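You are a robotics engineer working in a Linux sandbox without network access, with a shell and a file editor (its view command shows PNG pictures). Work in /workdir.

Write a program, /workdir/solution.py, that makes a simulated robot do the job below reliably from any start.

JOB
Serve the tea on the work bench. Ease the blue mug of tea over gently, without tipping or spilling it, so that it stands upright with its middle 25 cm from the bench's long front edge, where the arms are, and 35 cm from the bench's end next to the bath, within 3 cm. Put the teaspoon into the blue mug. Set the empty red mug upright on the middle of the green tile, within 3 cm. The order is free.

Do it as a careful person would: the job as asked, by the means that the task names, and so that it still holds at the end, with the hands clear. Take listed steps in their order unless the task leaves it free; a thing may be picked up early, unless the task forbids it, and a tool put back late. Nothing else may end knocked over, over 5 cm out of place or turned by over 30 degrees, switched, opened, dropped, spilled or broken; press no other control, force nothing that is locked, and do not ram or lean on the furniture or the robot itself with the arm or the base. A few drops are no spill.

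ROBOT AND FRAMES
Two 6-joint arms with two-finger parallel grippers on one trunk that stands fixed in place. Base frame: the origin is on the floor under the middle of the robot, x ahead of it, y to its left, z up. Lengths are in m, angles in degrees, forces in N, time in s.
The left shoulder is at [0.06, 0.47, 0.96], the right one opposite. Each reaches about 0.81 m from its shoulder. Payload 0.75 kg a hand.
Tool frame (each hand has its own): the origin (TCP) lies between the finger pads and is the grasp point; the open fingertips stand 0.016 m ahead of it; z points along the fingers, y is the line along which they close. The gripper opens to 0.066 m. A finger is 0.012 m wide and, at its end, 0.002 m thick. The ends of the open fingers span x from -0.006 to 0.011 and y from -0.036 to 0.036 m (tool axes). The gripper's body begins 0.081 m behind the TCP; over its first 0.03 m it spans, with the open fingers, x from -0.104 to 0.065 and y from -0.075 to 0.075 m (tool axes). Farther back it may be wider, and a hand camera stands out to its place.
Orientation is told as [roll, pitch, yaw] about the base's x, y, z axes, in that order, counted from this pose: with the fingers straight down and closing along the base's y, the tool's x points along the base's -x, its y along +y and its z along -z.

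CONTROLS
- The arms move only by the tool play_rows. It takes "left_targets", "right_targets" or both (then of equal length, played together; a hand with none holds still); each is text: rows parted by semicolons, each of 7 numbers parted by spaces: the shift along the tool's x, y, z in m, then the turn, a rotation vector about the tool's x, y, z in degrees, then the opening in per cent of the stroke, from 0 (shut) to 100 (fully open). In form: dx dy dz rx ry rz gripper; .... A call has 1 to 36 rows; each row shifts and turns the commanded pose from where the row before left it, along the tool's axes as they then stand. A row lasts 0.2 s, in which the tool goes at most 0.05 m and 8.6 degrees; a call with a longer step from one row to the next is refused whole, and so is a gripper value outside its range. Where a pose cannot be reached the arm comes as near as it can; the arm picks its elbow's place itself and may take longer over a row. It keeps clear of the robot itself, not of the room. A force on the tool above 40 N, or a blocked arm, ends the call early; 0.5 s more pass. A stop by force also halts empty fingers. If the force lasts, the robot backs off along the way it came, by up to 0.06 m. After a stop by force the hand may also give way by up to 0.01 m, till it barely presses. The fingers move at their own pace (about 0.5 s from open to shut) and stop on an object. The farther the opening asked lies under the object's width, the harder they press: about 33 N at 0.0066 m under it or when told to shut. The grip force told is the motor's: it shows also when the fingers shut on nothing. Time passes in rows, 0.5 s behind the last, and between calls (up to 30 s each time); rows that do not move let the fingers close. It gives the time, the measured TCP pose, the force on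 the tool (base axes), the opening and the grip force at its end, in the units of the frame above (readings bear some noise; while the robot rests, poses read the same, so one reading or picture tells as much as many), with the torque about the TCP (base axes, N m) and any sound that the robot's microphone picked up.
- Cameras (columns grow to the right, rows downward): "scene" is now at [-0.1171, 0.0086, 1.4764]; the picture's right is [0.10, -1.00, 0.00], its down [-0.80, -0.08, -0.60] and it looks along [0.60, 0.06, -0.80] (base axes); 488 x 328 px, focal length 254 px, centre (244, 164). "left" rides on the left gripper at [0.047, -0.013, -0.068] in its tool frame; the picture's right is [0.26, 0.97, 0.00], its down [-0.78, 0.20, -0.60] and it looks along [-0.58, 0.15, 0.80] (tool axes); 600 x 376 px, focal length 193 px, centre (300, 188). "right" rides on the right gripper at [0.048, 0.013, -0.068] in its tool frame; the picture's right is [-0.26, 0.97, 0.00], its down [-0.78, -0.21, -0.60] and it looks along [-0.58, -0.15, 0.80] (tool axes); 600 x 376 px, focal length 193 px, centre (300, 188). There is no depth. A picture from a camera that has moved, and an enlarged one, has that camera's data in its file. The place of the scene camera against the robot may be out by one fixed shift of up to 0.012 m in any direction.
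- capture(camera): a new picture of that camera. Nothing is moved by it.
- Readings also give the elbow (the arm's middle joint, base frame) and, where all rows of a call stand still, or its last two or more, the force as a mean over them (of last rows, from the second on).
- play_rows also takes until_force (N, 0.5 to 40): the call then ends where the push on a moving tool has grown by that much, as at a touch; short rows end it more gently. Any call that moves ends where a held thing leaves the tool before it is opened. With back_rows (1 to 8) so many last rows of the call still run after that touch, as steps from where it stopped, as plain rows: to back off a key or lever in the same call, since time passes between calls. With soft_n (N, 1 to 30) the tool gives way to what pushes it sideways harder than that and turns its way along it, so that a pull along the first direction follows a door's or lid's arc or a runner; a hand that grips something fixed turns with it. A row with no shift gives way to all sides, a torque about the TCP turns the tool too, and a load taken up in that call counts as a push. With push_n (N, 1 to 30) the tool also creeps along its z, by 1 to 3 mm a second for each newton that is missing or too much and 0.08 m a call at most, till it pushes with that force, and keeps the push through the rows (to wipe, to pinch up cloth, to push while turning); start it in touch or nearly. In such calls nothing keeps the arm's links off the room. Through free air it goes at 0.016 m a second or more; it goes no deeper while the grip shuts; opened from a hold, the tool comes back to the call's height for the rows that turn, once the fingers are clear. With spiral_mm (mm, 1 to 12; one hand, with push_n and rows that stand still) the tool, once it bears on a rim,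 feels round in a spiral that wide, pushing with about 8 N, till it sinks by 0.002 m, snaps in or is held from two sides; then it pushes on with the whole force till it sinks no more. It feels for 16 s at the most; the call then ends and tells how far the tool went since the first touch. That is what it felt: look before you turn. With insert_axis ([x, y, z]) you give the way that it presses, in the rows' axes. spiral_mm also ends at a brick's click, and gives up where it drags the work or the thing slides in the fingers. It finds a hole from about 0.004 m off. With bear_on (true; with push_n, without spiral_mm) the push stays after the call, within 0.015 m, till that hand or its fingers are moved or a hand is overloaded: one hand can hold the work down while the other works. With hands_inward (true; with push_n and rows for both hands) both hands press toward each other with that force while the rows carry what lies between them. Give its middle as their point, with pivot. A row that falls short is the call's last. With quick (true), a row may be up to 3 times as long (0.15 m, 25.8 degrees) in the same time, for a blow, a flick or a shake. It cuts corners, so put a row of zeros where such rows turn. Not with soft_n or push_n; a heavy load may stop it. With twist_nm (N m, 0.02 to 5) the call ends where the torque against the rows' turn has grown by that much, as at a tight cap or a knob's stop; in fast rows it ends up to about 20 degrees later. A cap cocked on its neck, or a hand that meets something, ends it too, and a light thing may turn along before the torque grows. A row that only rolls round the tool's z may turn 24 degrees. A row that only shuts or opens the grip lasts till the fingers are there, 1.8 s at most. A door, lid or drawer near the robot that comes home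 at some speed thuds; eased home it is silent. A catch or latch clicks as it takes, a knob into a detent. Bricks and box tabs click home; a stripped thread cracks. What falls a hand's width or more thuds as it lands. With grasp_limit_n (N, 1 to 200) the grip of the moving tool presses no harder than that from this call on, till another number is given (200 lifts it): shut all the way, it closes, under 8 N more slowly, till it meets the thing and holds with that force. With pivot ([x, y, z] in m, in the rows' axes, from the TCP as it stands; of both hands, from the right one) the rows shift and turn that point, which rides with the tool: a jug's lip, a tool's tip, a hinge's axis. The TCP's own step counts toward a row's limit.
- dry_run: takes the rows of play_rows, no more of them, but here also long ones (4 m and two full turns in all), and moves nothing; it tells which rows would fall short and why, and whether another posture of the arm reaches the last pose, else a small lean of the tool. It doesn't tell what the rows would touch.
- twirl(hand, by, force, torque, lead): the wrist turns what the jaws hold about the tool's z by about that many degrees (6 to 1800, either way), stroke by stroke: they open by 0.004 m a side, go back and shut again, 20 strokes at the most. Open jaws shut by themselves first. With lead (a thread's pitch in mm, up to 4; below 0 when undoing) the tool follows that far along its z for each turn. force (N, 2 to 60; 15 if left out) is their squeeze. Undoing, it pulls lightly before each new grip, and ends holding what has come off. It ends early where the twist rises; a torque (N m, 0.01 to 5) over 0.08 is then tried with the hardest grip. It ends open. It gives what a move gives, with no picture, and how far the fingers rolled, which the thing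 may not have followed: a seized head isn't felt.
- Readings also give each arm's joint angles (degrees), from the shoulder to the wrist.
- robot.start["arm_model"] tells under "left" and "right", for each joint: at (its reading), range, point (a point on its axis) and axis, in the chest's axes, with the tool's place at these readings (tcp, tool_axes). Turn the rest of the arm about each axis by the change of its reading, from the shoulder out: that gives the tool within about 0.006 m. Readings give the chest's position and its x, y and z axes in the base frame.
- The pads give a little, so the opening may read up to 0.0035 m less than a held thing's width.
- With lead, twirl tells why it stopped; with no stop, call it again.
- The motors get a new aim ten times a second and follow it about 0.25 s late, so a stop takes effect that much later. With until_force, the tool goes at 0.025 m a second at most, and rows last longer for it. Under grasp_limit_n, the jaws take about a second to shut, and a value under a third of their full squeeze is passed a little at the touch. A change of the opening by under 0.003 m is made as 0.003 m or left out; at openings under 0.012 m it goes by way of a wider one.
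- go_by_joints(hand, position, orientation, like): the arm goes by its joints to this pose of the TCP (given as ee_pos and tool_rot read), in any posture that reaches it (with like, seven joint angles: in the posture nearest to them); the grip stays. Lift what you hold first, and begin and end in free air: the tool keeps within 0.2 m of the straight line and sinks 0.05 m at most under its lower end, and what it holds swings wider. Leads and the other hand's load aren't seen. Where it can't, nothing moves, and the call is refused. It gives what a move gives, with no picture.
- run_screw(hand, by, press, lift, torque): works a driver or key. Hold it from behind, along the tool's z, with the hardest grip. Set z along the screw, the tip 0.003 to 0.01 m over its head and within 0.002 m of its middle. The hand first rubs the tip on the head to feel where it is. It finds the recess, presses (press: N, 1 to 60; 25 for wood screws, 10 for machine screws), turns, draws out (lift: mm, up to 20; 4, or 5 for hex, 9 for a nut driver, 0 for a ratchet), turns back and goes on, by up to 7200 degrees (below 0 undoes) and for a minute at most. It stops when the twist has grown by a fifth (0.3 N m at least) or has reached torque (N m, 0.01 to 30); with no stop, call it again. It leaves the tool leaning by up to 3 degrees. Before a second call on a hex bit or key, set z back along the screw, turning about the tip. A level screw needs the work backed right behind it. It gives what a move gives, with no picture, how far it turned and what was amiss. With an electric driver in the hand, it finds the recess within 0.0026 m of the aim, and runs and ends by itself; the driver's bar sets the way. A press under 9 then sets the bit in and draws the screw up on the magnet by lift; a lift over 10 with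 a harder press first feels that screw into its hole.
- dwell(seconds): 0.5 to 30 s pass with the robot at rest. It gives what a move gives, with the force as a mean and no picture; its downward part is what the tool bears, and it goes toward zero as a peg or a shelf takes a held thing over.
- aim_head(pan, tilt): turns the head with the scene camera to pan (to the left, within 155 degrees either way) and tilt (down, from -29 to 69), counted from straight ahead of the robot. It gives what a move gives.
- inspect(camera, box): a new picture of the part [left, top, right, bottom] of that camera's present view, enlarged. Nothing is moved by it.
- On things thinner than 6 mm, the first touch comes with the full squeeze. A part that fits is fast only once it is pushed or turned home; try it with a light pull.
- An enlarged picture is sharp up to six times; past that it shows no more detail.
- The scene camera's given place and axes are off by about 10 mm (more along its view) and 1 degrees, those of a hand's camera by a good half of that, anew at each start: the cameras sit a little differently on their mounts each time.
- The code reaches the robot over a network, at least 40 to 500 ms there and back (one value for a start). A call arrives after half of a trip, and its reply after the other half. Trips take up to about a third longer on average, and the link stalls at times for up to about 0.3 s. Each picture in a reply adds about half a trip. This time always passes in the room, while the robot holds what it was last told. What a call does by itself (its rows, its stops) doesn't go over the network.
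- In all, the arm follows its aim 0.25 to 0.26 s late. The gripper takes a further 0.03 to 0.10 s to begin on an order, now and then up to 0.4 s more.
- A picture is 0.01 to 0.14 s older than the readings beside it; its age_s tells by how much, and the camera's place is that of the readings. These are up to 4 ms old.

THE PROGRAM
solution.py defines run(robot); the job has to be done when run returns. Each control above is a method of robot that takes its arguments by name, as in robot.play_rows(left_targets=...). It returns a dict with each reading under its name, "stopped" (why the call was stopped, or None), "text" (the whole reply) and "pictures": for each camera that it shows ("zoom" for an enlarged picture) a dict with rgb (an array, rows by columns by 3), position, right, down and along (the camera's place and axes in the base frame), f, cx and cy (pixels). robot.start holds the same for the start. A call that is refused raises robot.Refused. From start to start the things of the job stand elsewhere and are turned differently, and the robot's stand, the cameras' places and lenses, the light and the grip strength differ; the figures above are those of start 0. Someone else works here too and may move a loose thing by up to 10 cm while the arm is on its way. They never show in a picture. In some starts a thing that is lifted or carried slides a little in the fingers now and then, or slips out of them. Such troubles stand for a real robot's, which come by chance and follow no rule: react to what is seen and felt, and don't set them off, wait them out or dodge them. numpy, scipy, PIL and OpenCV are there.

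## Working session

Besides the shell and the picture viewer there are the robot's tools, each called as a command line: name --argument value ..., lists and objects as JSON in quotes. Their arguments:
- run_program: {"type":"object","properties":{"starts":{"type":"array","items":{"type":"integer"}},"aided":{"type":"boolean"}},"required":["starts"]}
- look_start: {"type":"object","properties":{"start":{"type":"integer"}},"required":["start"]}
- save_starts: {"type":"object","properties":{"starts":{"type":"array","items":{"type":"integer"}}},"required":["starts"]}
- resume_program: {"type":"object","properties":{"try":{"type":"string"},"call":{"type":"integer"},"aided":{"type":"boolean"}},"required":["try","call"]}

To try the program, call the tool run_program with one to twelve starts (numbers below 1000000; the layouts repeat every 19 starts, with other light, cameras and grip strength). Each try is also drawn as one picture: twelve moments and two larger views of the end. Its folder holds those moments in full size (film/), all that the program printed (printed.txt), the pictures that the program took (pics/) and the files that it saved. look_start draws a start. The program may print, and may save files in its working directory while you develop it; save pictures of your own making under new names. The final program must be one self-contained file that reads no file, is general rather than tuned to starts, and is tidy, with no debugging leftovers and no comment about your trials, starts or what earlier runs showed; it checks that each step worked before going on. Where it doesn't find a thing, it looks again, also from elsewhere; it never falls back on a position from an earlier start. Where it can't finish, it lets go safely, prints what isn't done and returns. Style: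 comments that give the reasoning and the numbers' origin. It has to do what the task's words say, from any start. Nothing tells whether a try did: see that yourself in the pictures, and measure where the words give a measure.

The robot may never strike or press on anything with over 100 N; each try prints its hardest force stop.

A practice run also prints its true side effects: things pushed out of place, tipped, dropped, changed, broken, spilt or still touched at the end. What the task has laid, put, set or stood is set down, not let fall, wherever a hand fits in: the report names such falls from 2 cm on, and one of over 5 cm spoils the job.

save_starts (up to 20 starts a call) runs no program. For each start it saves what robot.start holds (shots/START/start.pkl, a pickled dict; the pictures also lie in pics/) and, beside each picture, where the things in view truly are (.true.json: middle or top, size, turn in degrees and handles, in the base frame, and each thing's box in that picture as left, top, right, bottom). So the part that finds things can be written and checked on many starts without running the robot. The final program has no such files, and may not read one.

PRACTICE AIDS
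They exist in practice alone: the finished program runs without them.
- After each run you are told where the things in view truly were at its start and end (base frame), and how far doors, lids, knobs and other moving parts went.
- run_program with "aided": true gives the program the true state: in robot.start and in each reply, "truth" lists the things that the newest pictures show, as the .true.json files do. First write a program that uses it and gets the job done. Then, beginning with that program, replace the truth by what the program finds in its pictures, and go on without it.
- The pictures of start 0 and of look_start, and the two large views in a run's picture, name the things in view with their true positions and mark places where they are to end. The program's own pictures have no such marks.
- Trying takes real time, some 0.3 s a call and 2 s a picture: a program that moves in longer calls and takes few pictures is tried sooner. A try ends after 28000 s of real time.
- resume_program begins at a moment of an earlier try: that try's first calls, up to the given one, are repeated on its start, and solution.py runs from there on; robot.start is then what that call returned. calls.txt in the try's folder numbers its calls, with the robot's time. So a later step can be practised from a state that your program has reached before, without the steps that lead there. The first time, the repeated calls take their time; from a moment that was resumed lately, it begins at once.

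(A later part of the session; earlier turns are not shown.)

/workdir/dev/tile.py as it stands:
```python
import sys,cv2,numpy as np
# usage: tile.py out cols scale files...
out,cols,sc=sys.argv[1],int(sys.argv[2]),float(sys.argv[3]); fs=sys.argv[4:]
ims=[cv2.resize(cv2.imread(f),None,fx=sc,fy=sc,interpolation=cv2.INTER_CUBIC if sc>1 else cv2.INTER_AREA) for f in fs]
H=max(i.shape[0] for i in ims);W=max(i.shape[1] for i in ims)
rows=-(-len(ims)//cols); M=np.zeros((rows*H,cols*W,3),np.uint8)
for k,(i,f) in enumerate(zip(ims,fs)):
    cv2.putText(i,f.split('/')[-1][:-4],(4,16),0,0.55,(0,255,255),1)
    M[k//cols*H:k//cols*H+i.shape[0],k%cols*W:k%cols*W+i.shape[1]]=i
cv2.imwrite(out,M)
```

```bash
cd /workdir; cut -c1-190 runs/008_start0/printed.txt | head -135; ls runs/008_start0/pics | grep png | tr '\n' ' '
```

```text
   left t 2.1 7 rows aim [0.28 0.5  1.16] lag [-1.  0. -2.] [ 0.5  0.6 -0. ] F [-4.6, -1.1, -9.4] w 0.066 
   right t 3.3 1 rows aim [ 0.28 -0.5   1.16] lag [ 4.  0. -1.] [-0.   0.4  0.2] F [11.2, -0.1, 8.8] w 0.066 
   tile [ 0.5326  0.2822 -0.99  ] score 0.62
   calibration [ 0.      0.     -0.0122  0.311   1.4806  0.5722  0.1936 -0.4079  0.5141  0.271   0.0349] [0.8904 0.8703 0.8983]
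   tile [0.5141 0.271  0.0444] score 0.89
   red mug [ 0.3647  0.4437  0.8597  0.5134 -0.0446] score 0.72 handle -178 0.40
   blue mug [0.4349 0.1232 0.8598 0.1217 0.0873] score 0.66 handle -168 -0.01
   spoon [ 0.2518 -0.1342 45.7417] score 0.74
state: red off 0.23349530473140886 blue off 0.18023217993460922 ['set_red', 'ease_blue', 'give_spoon']
   left t 10.7 3 rows aim [0.285  0.4506 1.0697] lag [ 0.  2. -0.] [ 0.5  0.9 -0. ] F [8.3, 1.2, 5.7] w 0.066 
   mount [ 0.0093 -0.0073 -0.0033] score 0.96
   grain 294 of 297
   left true [0.2805 0.4659 1.0696] offset [-4.9 13.4  0. ] twist [-4.9  0.5 -0.4]
   red mug [ 0.3647  0.4413  0.8595 -0.0114 -0.0966] score 0.60 handle -180 0.34
   plan red 0.09097757262091513 left -5.387051528993871 1 15 -18.276412540187664 0
   left t 13.6 3 rows aim [0.3599 0.466  1.04  ] lag [-5. -1. -1.] [0.9 0.6 0. ] F [-9.6, -0.3, -5.0] w 0.066 
   grain 167 of 167
   left true [0.3505 0.4845 1.0377] offset [-4.3 19.4 -1.1] twist [-4.9  0.4  0.4]
   red mug [ 0.3582  0.4392  0.8603 -0.9006  1.6331] score 0.23 handle 178 0.14
SETBACK the red is not where it was
   left t 16.4 4 rows aim [0.28 0.5  1.16] lag [ 1.  1. -6.] [0.5 0.3 0.3] F [-1.3, 0.0, -8.1] w 0.066 
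   tile [0.5141 0.271  0.0539] score 0.89
   red mug [ 0.3647  0.4437  0.8597  0.4959 -0.0638] score 0.73 handle -178 0.40
   blue mug [0.4349 0.1232 0.8598 0.1109 0.0863] score 0.66 handle -168 -0.01
   spoon [ 0.2519 -0.134  45.7403] score 0.74
state: red off 0.23341553655680364 blue off 0.18023051187915434 ['set_red', 'ease_blue', 'give_spoon']
   left t 21.5 3 rows aim [0.285  0.4506 1.0697] lag [ 0.  1. -0.] [ 0.5  0.6 -0.1] F [9.3, -0.1, 6.4] w 0.066 
   grain 293 of 297
   left true [0.2805 0.4655 1.0703] offset [-4.8 14.4  0.8] twist [-5.   0.5 -0.4]
   red mug [ 0.3646  0.4412  0.8595  0.0329 -0.0366] score 0.60 handle -180 0.34
   plan red 0.09097583228094835 left -5.393162606419842 1 15 -18.27109912868471 0
   left t 24.5 3 rows aim [0.3596 0.4649 1.0392] lag [-4.  0. -1.] [ 0.9  0.3 -0.1] F [-9.7, 1.1, -4.0] w 0.066 
   grain 157 of 158
   left true [0.3511 0.4849 1.037 ] offset [-4.7 19.7 -0.7] twist [-4.7  0.5  0.3]
   red mug [ 0.3598  0.4398  0.8603 -1.3296  1.6164] score 0.26 handle 178 0.12
SETBACK the red is not where it was
   left t 27.2 4 rows aim [0.28 0.5  1.16] lag [ 0.  1. -5.] [0.6 0.3 0.2] F [-2.4, -1.1, -7.4] w 0.066 
   tile [0.5141 0.271  0.031 ] score 0.89
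   red mug [ 0.3648  0.4438  0.8597  0.5329 -0.0871] score 0.72 handle -178 0.40
   blue mug [0.4349 0.1231 0.8598 0.063  0.082 ] score 0.66 handle -168 -0.01
   spoon [ 0.252  -0.1341 45.7254] score 0.74
state: red off 0.23345711501255142 blue off 0.18012894871542712 ['set_red', 'ease_blue', 'give_spoon']
   left t 32.1 3 rows aim [0.2851 0.4506 1.0697] lag [ 1.  2. -1.] [ 0.6  0.9 -0.1] F [9.6, -0.5, 6.7] w 0.066 
   grain 289 of 293
   left true [0.2811 0.4662 1.0687] offset [-5.1 13.8  0.1] twist [-4.9  0.4 -0.4]
   red mug [ 0.3647  0.4412  0.8595  0.0066 -0.1442] score 0.60 handle -180 0.34
   plan red 0.09107650023994895 left -5.3934447791886235 1 15 -18.270270622526738 0
   left t 34.9 3 rows aim [0.3601 0.4655 1.0399] lag [-5. -1. -1.] [0.9 0.2 0.1] F [-9.6, -0.2, -4.7] w 0.066 
   grain 164 of 164
   left true [0.3511 0.4839 1.0372] offset [-3.6 19.4 -1.5] twist [-4.9  0.4  0.4]
   red mug [ 0.3584  0.439   0.8602 -0.6153  0.9904] score 0.23 handle 176 0.11
SETBACK the red is not where it was
   left t 37.7 4 rows aim [0.28 0.5  1.16] lag [ 1.  2. -5.] [0.7 0.5 0.1] F [0.2, -0.5, -8.1] w 0.066 
   tile [0.5142 0.271  0.0332] score 0.89
   red mug [ 0.3648  0.4437  0.8597  0.5183 -0.081 ] score 0.72 handle -178 0.40
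   blue mug [0.4348 0.1232 0.8598 0.1276 0.1289] score 0.66 handle -168 -0.01
   spoon [ 0.2519 -0.1341 45.688 ] score 0.74
state: red off 0.23348880461726765 blue off 0.18025669478189238 ['set_red', 'ease_blue', 'give_spoon']
   left t 42.8 3 rows aim [0.2851 0.4506 1.0697] lag [1. 2. 0.] [ 0.6  0.7 -0.2] F [9.0, 0.6, 5.8] w 0.066 
   grain 293 of 297
   left true [0.281  0.466  1.0698] offset [-4.9 13.8 -0.1] twist [-4.9  0.5 -0.5]
   red mug [ 0.3648  0.4412  0.8595 -0.0342 -0.0976] score 0.61 handle -180 0.34
   plan red 0.09102539526645193 left -5.396301176885628 1 15 -18.26690546995971 0
   left t 45.6 3 rows aim [0.36   0.4655 1.0401] lag [-4. -0. -1.] [ 1.   0.4 -0.1] F [-9.6, -0.6, -4.8] w 0.066 
   grain 163 of 165
   left true [0.3514 0.4849 1.0381] offset [-4.3 19.7 -0.8] twist [-5.   0.4  0.4]
   red mug [ 0.3588  0.4396  0.8603 -1.1562  1.7997] score 0.23 handle 176 0.11
SETBACK the red is not where it was
   left t 48.4 4 rows aim [0.28 0.5  1.16] lag [ 1.  2. -4.] [0.5 0.2 0.1] F [-4.8, -2.1, -9.5] w 0.066 
   tile [0.5141 0.271  0.0847] score 0.89
   red mug [ 0.3647  0.4437  0.8597  0.4906 -0.0573] score 0.73 handle -178 0.40
   blue mug [0.4349 0.1231 0.8598 0.0631 0.0713] score 0.66 handle -168 -0.01
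   spoon [ 0.252  -0.134  45.7657] score 0.74
state: red off 0.23347355144391266 blue off 0.1801469781554719 ['set_red', 'ease_blue', 'give_spoon']
   left t 53.4 3 rows aim [0.285  0.4506 1.0697] lag [2. 2. 1.] [ 0.4  0.7 -0.3] F [9.3, -0.8, 6.2] w 0.066 
   grain 294 of 297
   left true [0.2821 0.466  1.0712] offset [-4.8 13.8  0.6] twist [-4.9  0.4 -0.5]
   red mug [ 0.3646  0.4412  0.8595 -0.0025 -0.0539] score 0.60 handle -180 0.34
   plan red 0.09101956660829943 left -5.39581364249123 1 15 -18.270920063648617 0
   left t 56.3 3 rows aim [0.3597 0.4655 1.0394] lag [-5. -1. -1.] [0.8 0.2 0.3] F [-10.2, -1.2, -4.4] w 0.066 
   grain 166 of 167
   left true [0.3507 0.4841 1.0368] offset [-4.2 19.5 -1.6] twist [-5.   0.5  0.5]
   red mug [ 0.362   0.4406  0.8601 -1.1151  0.6587] score 0.35 handle -180 0.14
   left t 58.6 2 rows aim [0.3612 0.4601 1.0124] lag [-1. -0.  4.] [ 0.7 -0.3 -0.4] F [0.4, 0.5, 6.7] w 0.066 
   left t 59.9 2 rows aim [0.3571 0.4593 1.0075] lag [0. 0. 2.] [ 0.5 -0.4 -0.4] F [4.6, 0.3, 3.8] w 0.066 
   left t 60.9 1 rows aim [0.3561 0.459  1.0096] lag [ 0.  0. -1.] [ 0.3 -0.1 -0.4] F [3.7, 0.5, 1.3] w 0.066 
   left t 62.0 1 rows aim [0.3561 0.4588 1.0126] lag [-1. -0. -4.] [0.5 0.5 0.2] F [4.8, -0.9, -2.5] w 0.066 
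   grain 159 of 160
   left true [0.3497 0.4777 1.0071] offset [-5.6 19.4 -1.1] twist [-4.9  0.6  1. ]
   red mug [ 0.3631  0.4413  0.8601 -0.5957  0.0211] score 0.44 handle -180 0.23
   left t 64.2 1 rows aim [0.3598 0.4604 1.0152] lag [-3. -0. -4.] [0.7 0.8 0.1] F [-5.4, -0.1, -7.4] w 0.066 
   left t 65.2 1 rows aim [0.3619 0.4599 1.0148] lag [-4.  0. -3.] [0.8 0.9 0. ] F [-7.8, 1.4, -4.2] w 0.066 
   grain 156 of 157
   left true [0.3521 0.4797 1.0108] offset [-5.3 19.5 -0.8] twist [-4.9  0.6  0.9]
   red mug [ 0.364   0.4425  0.86    0.0188 -0.3898] score 0.45 handle -180 0.15
   left t 67.8 3 rows aim [0.3716 0.46   0.9846] lag [-0. -1.  3.] [ 0.9 -0.3 -0.1] F [0.3, -0.9, 7.2] w 0.0274 
   left t 69.0 2 rows aim [0.3675 0.4616 0.9782] lag [ 1. -1.  4.] [ 0.7 -0.7 -0. ] F [0.7, -0.3, 4.1] w 0.0274 
   left t 71.6 9 rows aim [0.3769 0.4606 0.9388] lag [ 0. -1.  3.] [ 0.4 -0.7  0.1] F [1.3, -0.4, 6.9] w 0.0274 
   left t 73.3 3 rows aim [0.3769 0.4606 0.9388] lag [ 0. -2.  2.] [ 0.5 -0.4  0.1] F [-5.6, 0.4, 1.7] w 0.0053 
   left t 74.5 2 rows aim [0.3769 0.4606 0.9388] lag [ 0. -2.  2.] [ 0.5 -0.4  0.1] F [-5.0, 1.2, 0.9] w 0.0053 
   left t 76.3 5 rows aim [0.3769 0.4606 0.9608] lag [ -3.  -1. -12.] [0.4 1.9 0.5] F [2.5, -1.3, -11.5] w 0.0051 
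   left t 77.8 3 rows aim [0.3806 0.4595 0.9743] lag [ -4.  -0. -13.] [0.7 2.  0.2] F [2.2, -2.0, -10.5] w 0.0051 
   left t 81.0 12 rows aim [0.4358 0.4017 0.9743] lag [-3.  1. -4.] [0.4 0.5 0. ] F [-11.1, 3.3, -5.6] w 0.0051 
   left t 84.2 12 rows aim [0.528  0.3011 0.9655] lag [-3.  1. -4.] [0.2 0.6 0.1] F [-16.0, 6.3, -6.5] w 0.0051 
   left t 86.5 7 rows aim [0.548  0.2803 0.9658] lag [-4.  1. -5.] [ 0.2  0.6 -0.1] F [-16.1, 6.8, -5.5] w 0.0051 
   tile [ 0.5142  0.2709 -0.0233] score 0.73
   holding
   grain 75 of 89
   left true [0.5391 0.3054 0.9611] offset [-5.1 24.1 -0.1] twist [-4.5  2.1  0.9]
   red mug [0.5264 0.2686 0.8676 1.9375 0.9719] score 0.16 handle 170 0.21
   left t 90.8 35 rows aim [0.548  0.2803 0.9318] lag [-2. -0. 27.] [ 0.2  0.5 -0. ] F [-16.4, 6.8, -7.1] w 0.0051 stopped in row 9 (left hand): the force on the tool changed by as much as w
   down
   grain 126 of 137
   left true [0.5402 0.3047 0.9583] offset [-5.6 24.5 -0.6] twist [-4.5  1.8  0.9]
   red mug [0.5273 0.2682 0.8675 1.4403 0.1718] score 0.25 handle 170 0.20
   left t 94.1 5 rows aim [0.5458 0.2802 0.9589] lag [ 1. -0.  3.] [-0.   0.  -0.1] F [-8.8, 4.4, -2.7] w 0.0281 
   left t 95.3 2 rows aim [0.5458 0.2802 0.9589] lag [ 1. -1.  3.] [-0.   0.  -0.1] F [-9.8, 4.6, -2.1] w 0.0281 
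   left t 97.2 5 rows aim [0.5317 0.2865 1.0168] lag [  2.  -2. -14.] [ 0.1  1.9 -0. ] F [0.8, -1.3, -7.0] w 0.0281 
   left t 98.4 2 rows aim [0.5317 0.2865 1.0649] lag [  2.  -2. -12.] [-0.   1.6  0. ] F [-0.7, -0.2, -7.6] w 0.0281 
   left t 101.0 9 rows aim [0.28 0.5  1.16] lag [4. 0. 0.] [ 0.4 -0.5  0.2] F [10.0, 1.1, 7.4] w 0.066 
   tile [ 0.5144  0.2709 -0.0297] score 0.64
   red mug [ 0.529   0.2714  0.8668  0.9541 -0.0984] score 0.68 handle 154 0.37
   blue mug [0.435  0.1232 0.8598 0.0837 0.0157] score 0.66 handle -168 -0.01
   spoon [ 0.252  -0.134  45.8211] score 0.74
state: red off 0.00846869831542869 blue off 0.18014898845818333 ['ease_blue', 'give_spoon']
   left t 107.4 9 rows aim [0.3763 0.1775 1.0698] lag [-1.  3.  4.] [-0.4  0.  -0.2] F [-8.4, 9.2, -5.6] w 0.066 
   grain 288 of 295
   left true [0.3663 0.1989 1.0762] offset [-8.7 18.6  2.1] twist [-3.8  3.4 -0.5]
   blue mug [ 0.4337  0.1184  0.8596 -0.6704  0.3196] score 0.50 handle 178 0.41
   plan blue 0.056096316160282225 left 40 [ 0.4516 -0.0582  0.86  ] 0 0
   left t 111.4 8 rows aim [0.3295 0.1037 1.0379] lag [-0. -0.  9.] [ 0.1 -0.4 -0.1] F [-0.6, -1.3, 6.2] w 0.066 
   grain 232 of 233
   left true [0.3218 0.1323 1.0386] offset [-7.4 28.8 -8.2] twist [-1.5  5.1  1.1]
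   blue mug [0.4357 0.1229 0.8594 0.0796 0.4933] score 0.66 handle 8 -0.00
   left t 114.2 4 rows aim [0.3304 0.0982 0.9793] lag [ 2. -0.  9.] [-0.1 -0.5 -0.4] F [1.3, -1.1, 5.6] w 0.066 
000_left.png 000_right.png 000_scene.png 004_scene.png 005_zoom.png 006_zoom.png 007_zoom.png 008_zoom.png 009_zoom.png 010_zoom.png 013_left.png 015_left.png 018_zoom.png 019_zoom.png 020_zoom.png 021_zoom.png 022_zoom.png 023_zoom.png 026_left.png 028_left.png 031_zoom.png 032_zoom.png 033_zoom.png 034_zoom.png 035_zoom.png 036_zoom.png 038_left.png 041_left.png 044_zoom.png 045_zoom.png 046_zoom.png 047_zoom.png 048_zoom.png 049_zoom.png 052_left.png 054_left.png 057_zoom.png 058_zoom.png 059_zoom.png 060_zoom.png 061_zoom.png 062_zoom.png 065_left.png 067_left.png 073_left.png 077_left.png 091_zoom.png 092_left.png 095_left.png 102_zoom.png 103_zoom.png 104_zoom.png 106_zoom.png 107_zoom.png 108_zoom.png 110_left.png 113_left.png 119_left.png 123_left.png 129_left.png 136_left.png 141_left.png 149_zoom.png 150_zoom.png 151_zoom.png 152_zoom.png 153_zoom.png 154_zoom.png 156_right.png 160_right.png 165_right.png 169_right.png 171_right.png 176_right.png 180_right.png 182_zoom.png 183_zoom.png 184_zoom.png 185_zoom.png 186_zoom.png 187_zoom.png 190_right.png 197_zoom.png 198_zoom.png 199_zoom.png 200_zoom.png 201_zoom.png 202_zoom.png 
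```

View /workdir/runs/008_start0/film.png

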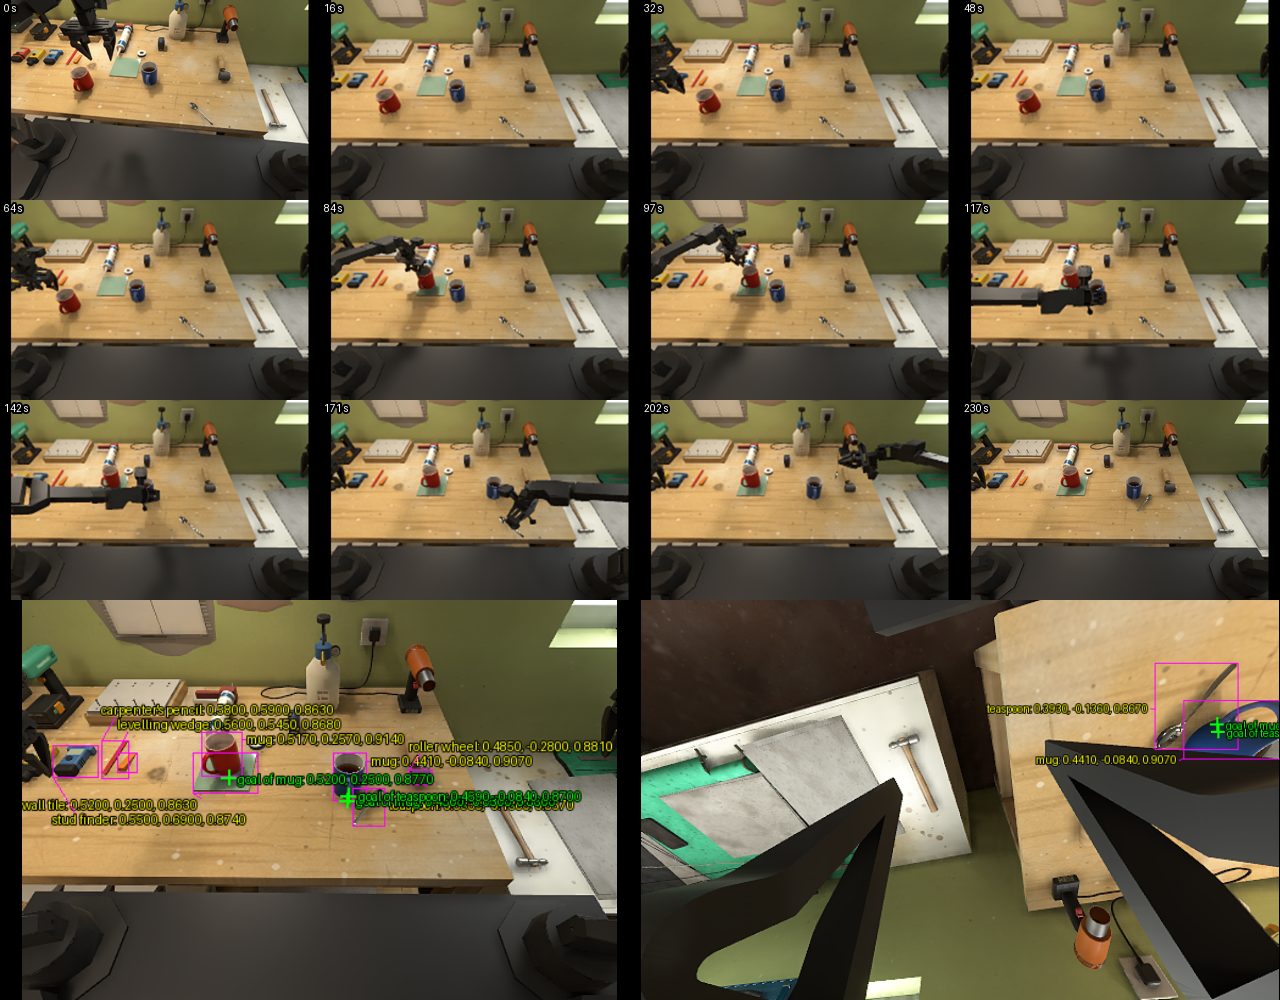

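```bash
cd /workdir; python3 dev/tile.py dev/o.png 3 .9 runs/008_start0/pics/{015_left,073_left,092_left,123_left,129_left,136_left,171_right,176_right,180_right}.png; cut -c1-170 runs/008_start0/printed.txt | sed -n 136,205p
```

```text
   left t 115.3 1 rows aim [0.3283 0.0983 0.9792] lag [ 2. -1.  6.] [-0.1 -0.8 -0.4] F [2.2, -3.8, 4.5] w 0.066 
   left t 116.3 1 rows aim [0.3282 0.0985 0.9824] lag [ 1. -1.  1.] [-0.1 -0.5  0.4] F [-1.2, 3.3, -1.8] w 0.066 
   left t 117.4 1 rows aim [0.3295 0.0988 0.987 ] lag [-1. -1. -3.] [-0.4 -0.3  0.9] F [-2.4, 6.7, -4.7] w 0.066 
   grain 229 of 234
   left true [0.3233 0.1298 0.9764] offset [-5.6 31.5 -7.8] twist [-1.2  4.9  2.3]
   blue mug [0.4351 0.122  0.8603 0.0487 1.3799] score 0.73 handle 4 -0.00
   left t 119.5 1 rows aim [0.3284 0.0949 0.9915] lag [ 1.  2. -6.] [-1.3 -0.4  0.8] F [-0.9, 1.6, -4.8] w 0.066 
   left t 120.6 1 rows aim [0.3267 0.0926 0.995 ] lag [ 1.  2. -9.] [-1.7 -0.1  1.1] F [-0.7, 0.4, -6.1] w 0.066 
   left t 121.6 1 rows aim [0.3264 0.0928 0.9976] lag [ 1. -0. -9.] [-1.4  0.1  1.3] F [2.6, -6.1, -5.0] w 0.066 
   grain 232 of 235
   left true [0.3224 0.124  0.9818] offset [-5.4 31.3 -7. ] twist [-1.3  5.1  2.3]
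   blue mug [ 0.4354  0.1221  0.8601 -0.0878  1.5012] score 0.71 handle 4 -0.00
   left t 125.8 9 rows aim [0.3714 0.0932 0.9429] lag [ 0. -2.  9.] [ 0.1 -1.  -0.4] F [0.0, -3.0, 5.5] w 0.0451 
   left t 127.2 3 rows aim [0.3725 0.095  0.9252] lag [ 1. -1.  6.] [ 0.2 -0.6 -0. ] F [-5.1, 12.1, 0.4] w 0.0451 
   left t 128.2 1 rows aim [0.3723 0.0938 0.9281] lag [1. 1. 3.] [-0.  -0.4 -0.2] F [-2.8, 9.6, -0.5] w 0.0451 
   left t 129.3 1 rows aim [0.3717 0.0921 0.9307] lag [1. 1. 2.] [-0.2 -0.3 -0. ] F [-4.9, 10.8, -0.1] w 0.0451 
   grain 176 of 181
   left true [0.3684 0.1264 0.9262] offset [-4.  33.1 -6.7] twist [-1.5  4.5  3. ]
   blue mug [0.4334 0.1221 0.8617 0.1505 0.2287] score 0.66 handle 8 -0.00
   left t 131.3 1 rows aim [0.3687 0.0902 0.9332] lag [ 2.  2. -0.] [-0.6 -0.6  0.2] F [-2.1, 5.7, -0.8] w 0.0451 
   left t 132.4 1 rows aim [0.3673 0.0897 0.9357] lag [ 1.  1. -4.] [-1.  -0.5  0.7] F [-1.0, 3.3, -3.9] w 0.0451 
   left t 133.4 1 rows aim [0.3681 0.0902 0.939 ] lag [ 0.  0. -7.] [-1.1  0.1  1. ] F [0.7, -6.4, -4.6] w 0.0451 
   left t 136.4 7 rows aim [0.3681 0.0902 0.939 ] lag [ 1. -0. -6.] [-0.9 -0.   1. ] F [0.8, -1.0, -0.1] w 0.0136 
   left t 137.6 2 rows aim [0.3681 0.0902 0.939 ] lag [ 1. -0. -6.] [-1. -0.  1.] F [0.9, -0.9, -0.1] w 0.0136 
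   gripped
   grain 186 of 199
   left true [0.3645 0.1225 0.926 ] offset [-4.4 32.6 -6.6] twist [-1.5  4.5  2.9]
   blue mug [0.4325 0.1234 0.8614 0.3225 1.0811] score 0.45 handle 6 -0.00
   left t 141.9 12 rows aim [0.3729 0.0428 0.939 ] lag [2. 3. 2.] [-0.6 -0.5  0. ] F [-6.5, 16.8, -1.8] w 0.0136 
   left t 145.1 12 rows aim [ 0.3809 -0.0532  0.9304] lag [4. 3. 2.] [-0.6 -0.8  0.2] F [-8.0, 24.0, -1.7] w 0.0138 
   left t 148.2 11 rows aim [ 0.3827 -0.093   0.9308] lag [5. 1. 2.] [-0.8 -0.6  0.2] F [-10.3, 32.0, -3.4] w 0.0138 
   slid
   grain 155 of 165
   left true [ 0.3851 -0.0632  0.9255] offset [-2.5 28.9 -6.9] twist [-1.4  5.3  0.3]
   blue mug [ 0.4534 -0.0629  0.8612  0.1524  0.7511] score 0.48 handle 4 -0.00
   left t 152.3 8 rows aim [ 0.3827 -0.093   0.9308] lag [ 3. -1.  1.] [-0.5 -0.6  0.2] F [2.9, -10.8, 3.3] w 0.0398 
   left t 153.6 2 rows aim [ 0.3827 -0.093   0.9308] lag [ 3. -1.  1.] [-0.5 -0.6  0.2] F [2.5, -6.2, 3.4] w 0.0398 
   left t 155.4 5 rows aim [ 0.3455 -0.0897  0.9776] lag [  5.  -3. -21.] [-1.2  0.1  1.2] F [9.2, -31.2, -0.5] w 0.0398 
   left t 156.6 4 rows aim [ 0.3455 -0.0897  1.0775] lag [  3.  -1. -59.] [ 0.1 -1.  -0.4] F [1.3, -0.1, 0.8] w 0.0398 
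   left t 160.7 15 rows aim [0.28 0.5  1.16] lag [  2.   1. -67.] [0.6 0.  0.4] F [-1.6, 0.5, -8.2] w 0.066 
   tile [ 0.5144  0.2709 -0.0539] score 0.66
   red mug [ 0.5292  0.2715  0.8667  1.033  -0.1485] score 0.67 handle 154 0.37
   blue mug [ 0.4562 -0.0639  0.8597  0.3047 -0.3624] score 0.69 handle 174 -0.01
   spoon [ 0.2519 -0.1341 45.8152] score 0.73
state: red off 0.008652645523410274 blue off 0.007014824919586853 ['give_spoon']
   plan spoon 0.06545122816183516 5 0 80.70176988437974
   right t 167.0 10 rows aim [ 0.2346 -0.1518  1.04  ] lag [ 1. -5. -4.] [0.9 0.7 0.4] F [-5.4, -11.5, -5.4] w 0.066 
   mount [-0.0004 -0.0055  0.0013] score 1.00
   grain 327 of 331
   right true [ 0.231  -0.1407  1.0331] offset [-4.5 16.4 -3.3] twist [-0.8  1.   1.5]
   spoon [ 0.2523 -0.1337 45.9242] score 0.70
   right t 170.6 8 rows aim [ 0.2386 -0.1627  0.9339] lag [0. 2. 3.] [ 0.5 -0.1 -0.3] F [0.2, 2.2, 6.2] w 0.066 
   right t 171.9 2 rows aim [ 0.2393 -0.1697  0.9272] lag [1. 2. 2.] [ 0.4 -0.3 -0.1] F [0.6, 4.4, 6.2] w 0.066 
   grain 181 of 184
   right true [ 0.236  -0.1528  0.9257] offset [-3.8 15.4 -3.5] twist [-1.1  0.8  1.1]
   spoon [ 0.25   -0.1351 45.8572] score 0.70
   right t 173.9 1 rows aim [ 0.236  -0.1698  0.9285] lag [ 3. -0. -1.] [0.6 0.1 0.5] F [3.6, 5.7, 4.2] w 0.066 
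   right t 175.0 1 rows aim [ 0.2335 -0.168   0.9318] lag [ 3. -1. -5.] [0.7 0.4 0.3] F [3.0, 5.9, 1.6] w 0.066 
   right t 176.0 1 rows aim [ 0.2335 -0.1676  0.9354] lag [ 1. -2. -9.] [0.9 1.3 0.1] F [2.8, 6.8, -3.7] w 0.066 
   right t 177.1 1 rows aim [ 0.2351 -0.1658  0.9391] lag [ -0.  -3. -11.] [ 0.9  1.7 -0. ] F [4.8, 6.9, -3.6] w 0.066 
   grain 178 of 183
   right true [ 0.2314 -0.152   0.926 ] offset [-3.7 16.4 -2.4] twist [-0.9  0.8  1.2]
   spoon [ 0.2504 -0.1348 45.5931] score 0.71
   right t 179.9 5 rows aim [ 0.2398 -0.1632  0.9063] lag [1. 1. 3.] [ 0.1 -0.3 -0.2] F [1.0, 2.7, 7.2] w 0.0251 
   right t 182.4 8 rows aim [ 0.239  -0.167   0.8846] lag [1. 1. 3.] [ 0.1 -0.3  0.1] F [0.8, 2.7, 6.8] w 0.0251 
   low
   grain 72 of 72
   right true [ 0.2362 -0.1508  0.8842] offset [-4.2 15.4 -3. ] twist [-1.   0.8  1.3]
   right t 187.0 21 rows aim [ 0.239  -0.167   0.8646] lag [ 2.  1. 13.] [ 0.1 -0.4  0. ] F [1.4, 1.1, 2.2] w 0.0248 stopped in row 15 (right hand): the force on the tool
   touched
```

View /workdir/dev/o.png

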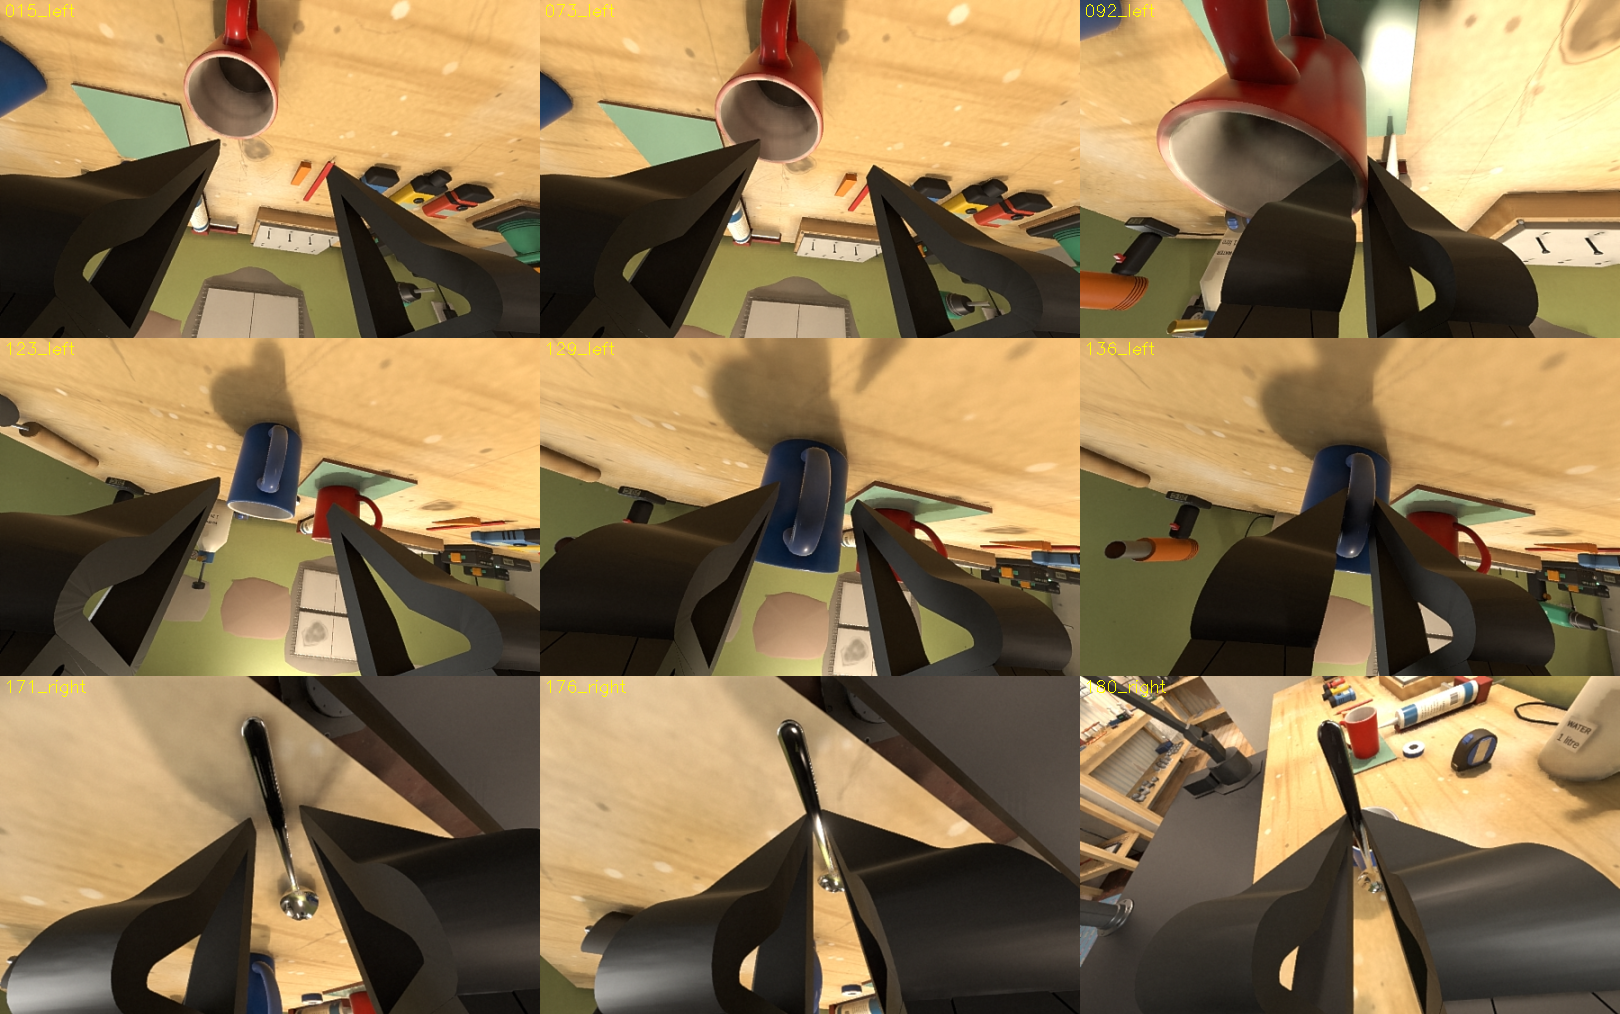

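```bash
cd /workdir; ls runs/008_start0; grep -n "^14[4-8]\|^ *14[4-8]" runs/008_start0/calls.txt | cut -c1-600; cut -c1-400 runs/008_start0/calls.txt | sed -n 144,150p; grep -h "stopped in" runs/008_start0/printed.txt | sed 's/.*stopped in/stopped in/'
```

```text
calls.txt
film
film.png
pics
printed.txt
solution.py
144:144 187.0 s play_rows
145:145 187.3 s capture
146:146 189.3 s play_rows
147:147 190.5 s play_rows
148:148 193.1 s play_rows
144 187.0 s play_rows
145 187.3 s capture
146 189.3 s play_rows
147 190.5 s play_rows
148 193.1 s play_rows
149 193.4 s capture
150 196.0 s play_rows
stopped in row 9 (left hand): the force on the tool changed by as much as was asked; the commanded pose now lies on the row's line, as far along as the tool got
stopped in row 15 (right hand): the force on the tool changed by as much as was asked; the commanded pose now lies on the row's line, as far along as the tool got
stopped in row 4 (right hand): the force on the tool passed its limit at 45 N (the readings are from after the stop); the commanded pose is now the measured one
stopped in row 4 (right hand): the force on the tool passed its limit at 45 N (the readings are from after the stop); the commanded pose is now the measured one
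```

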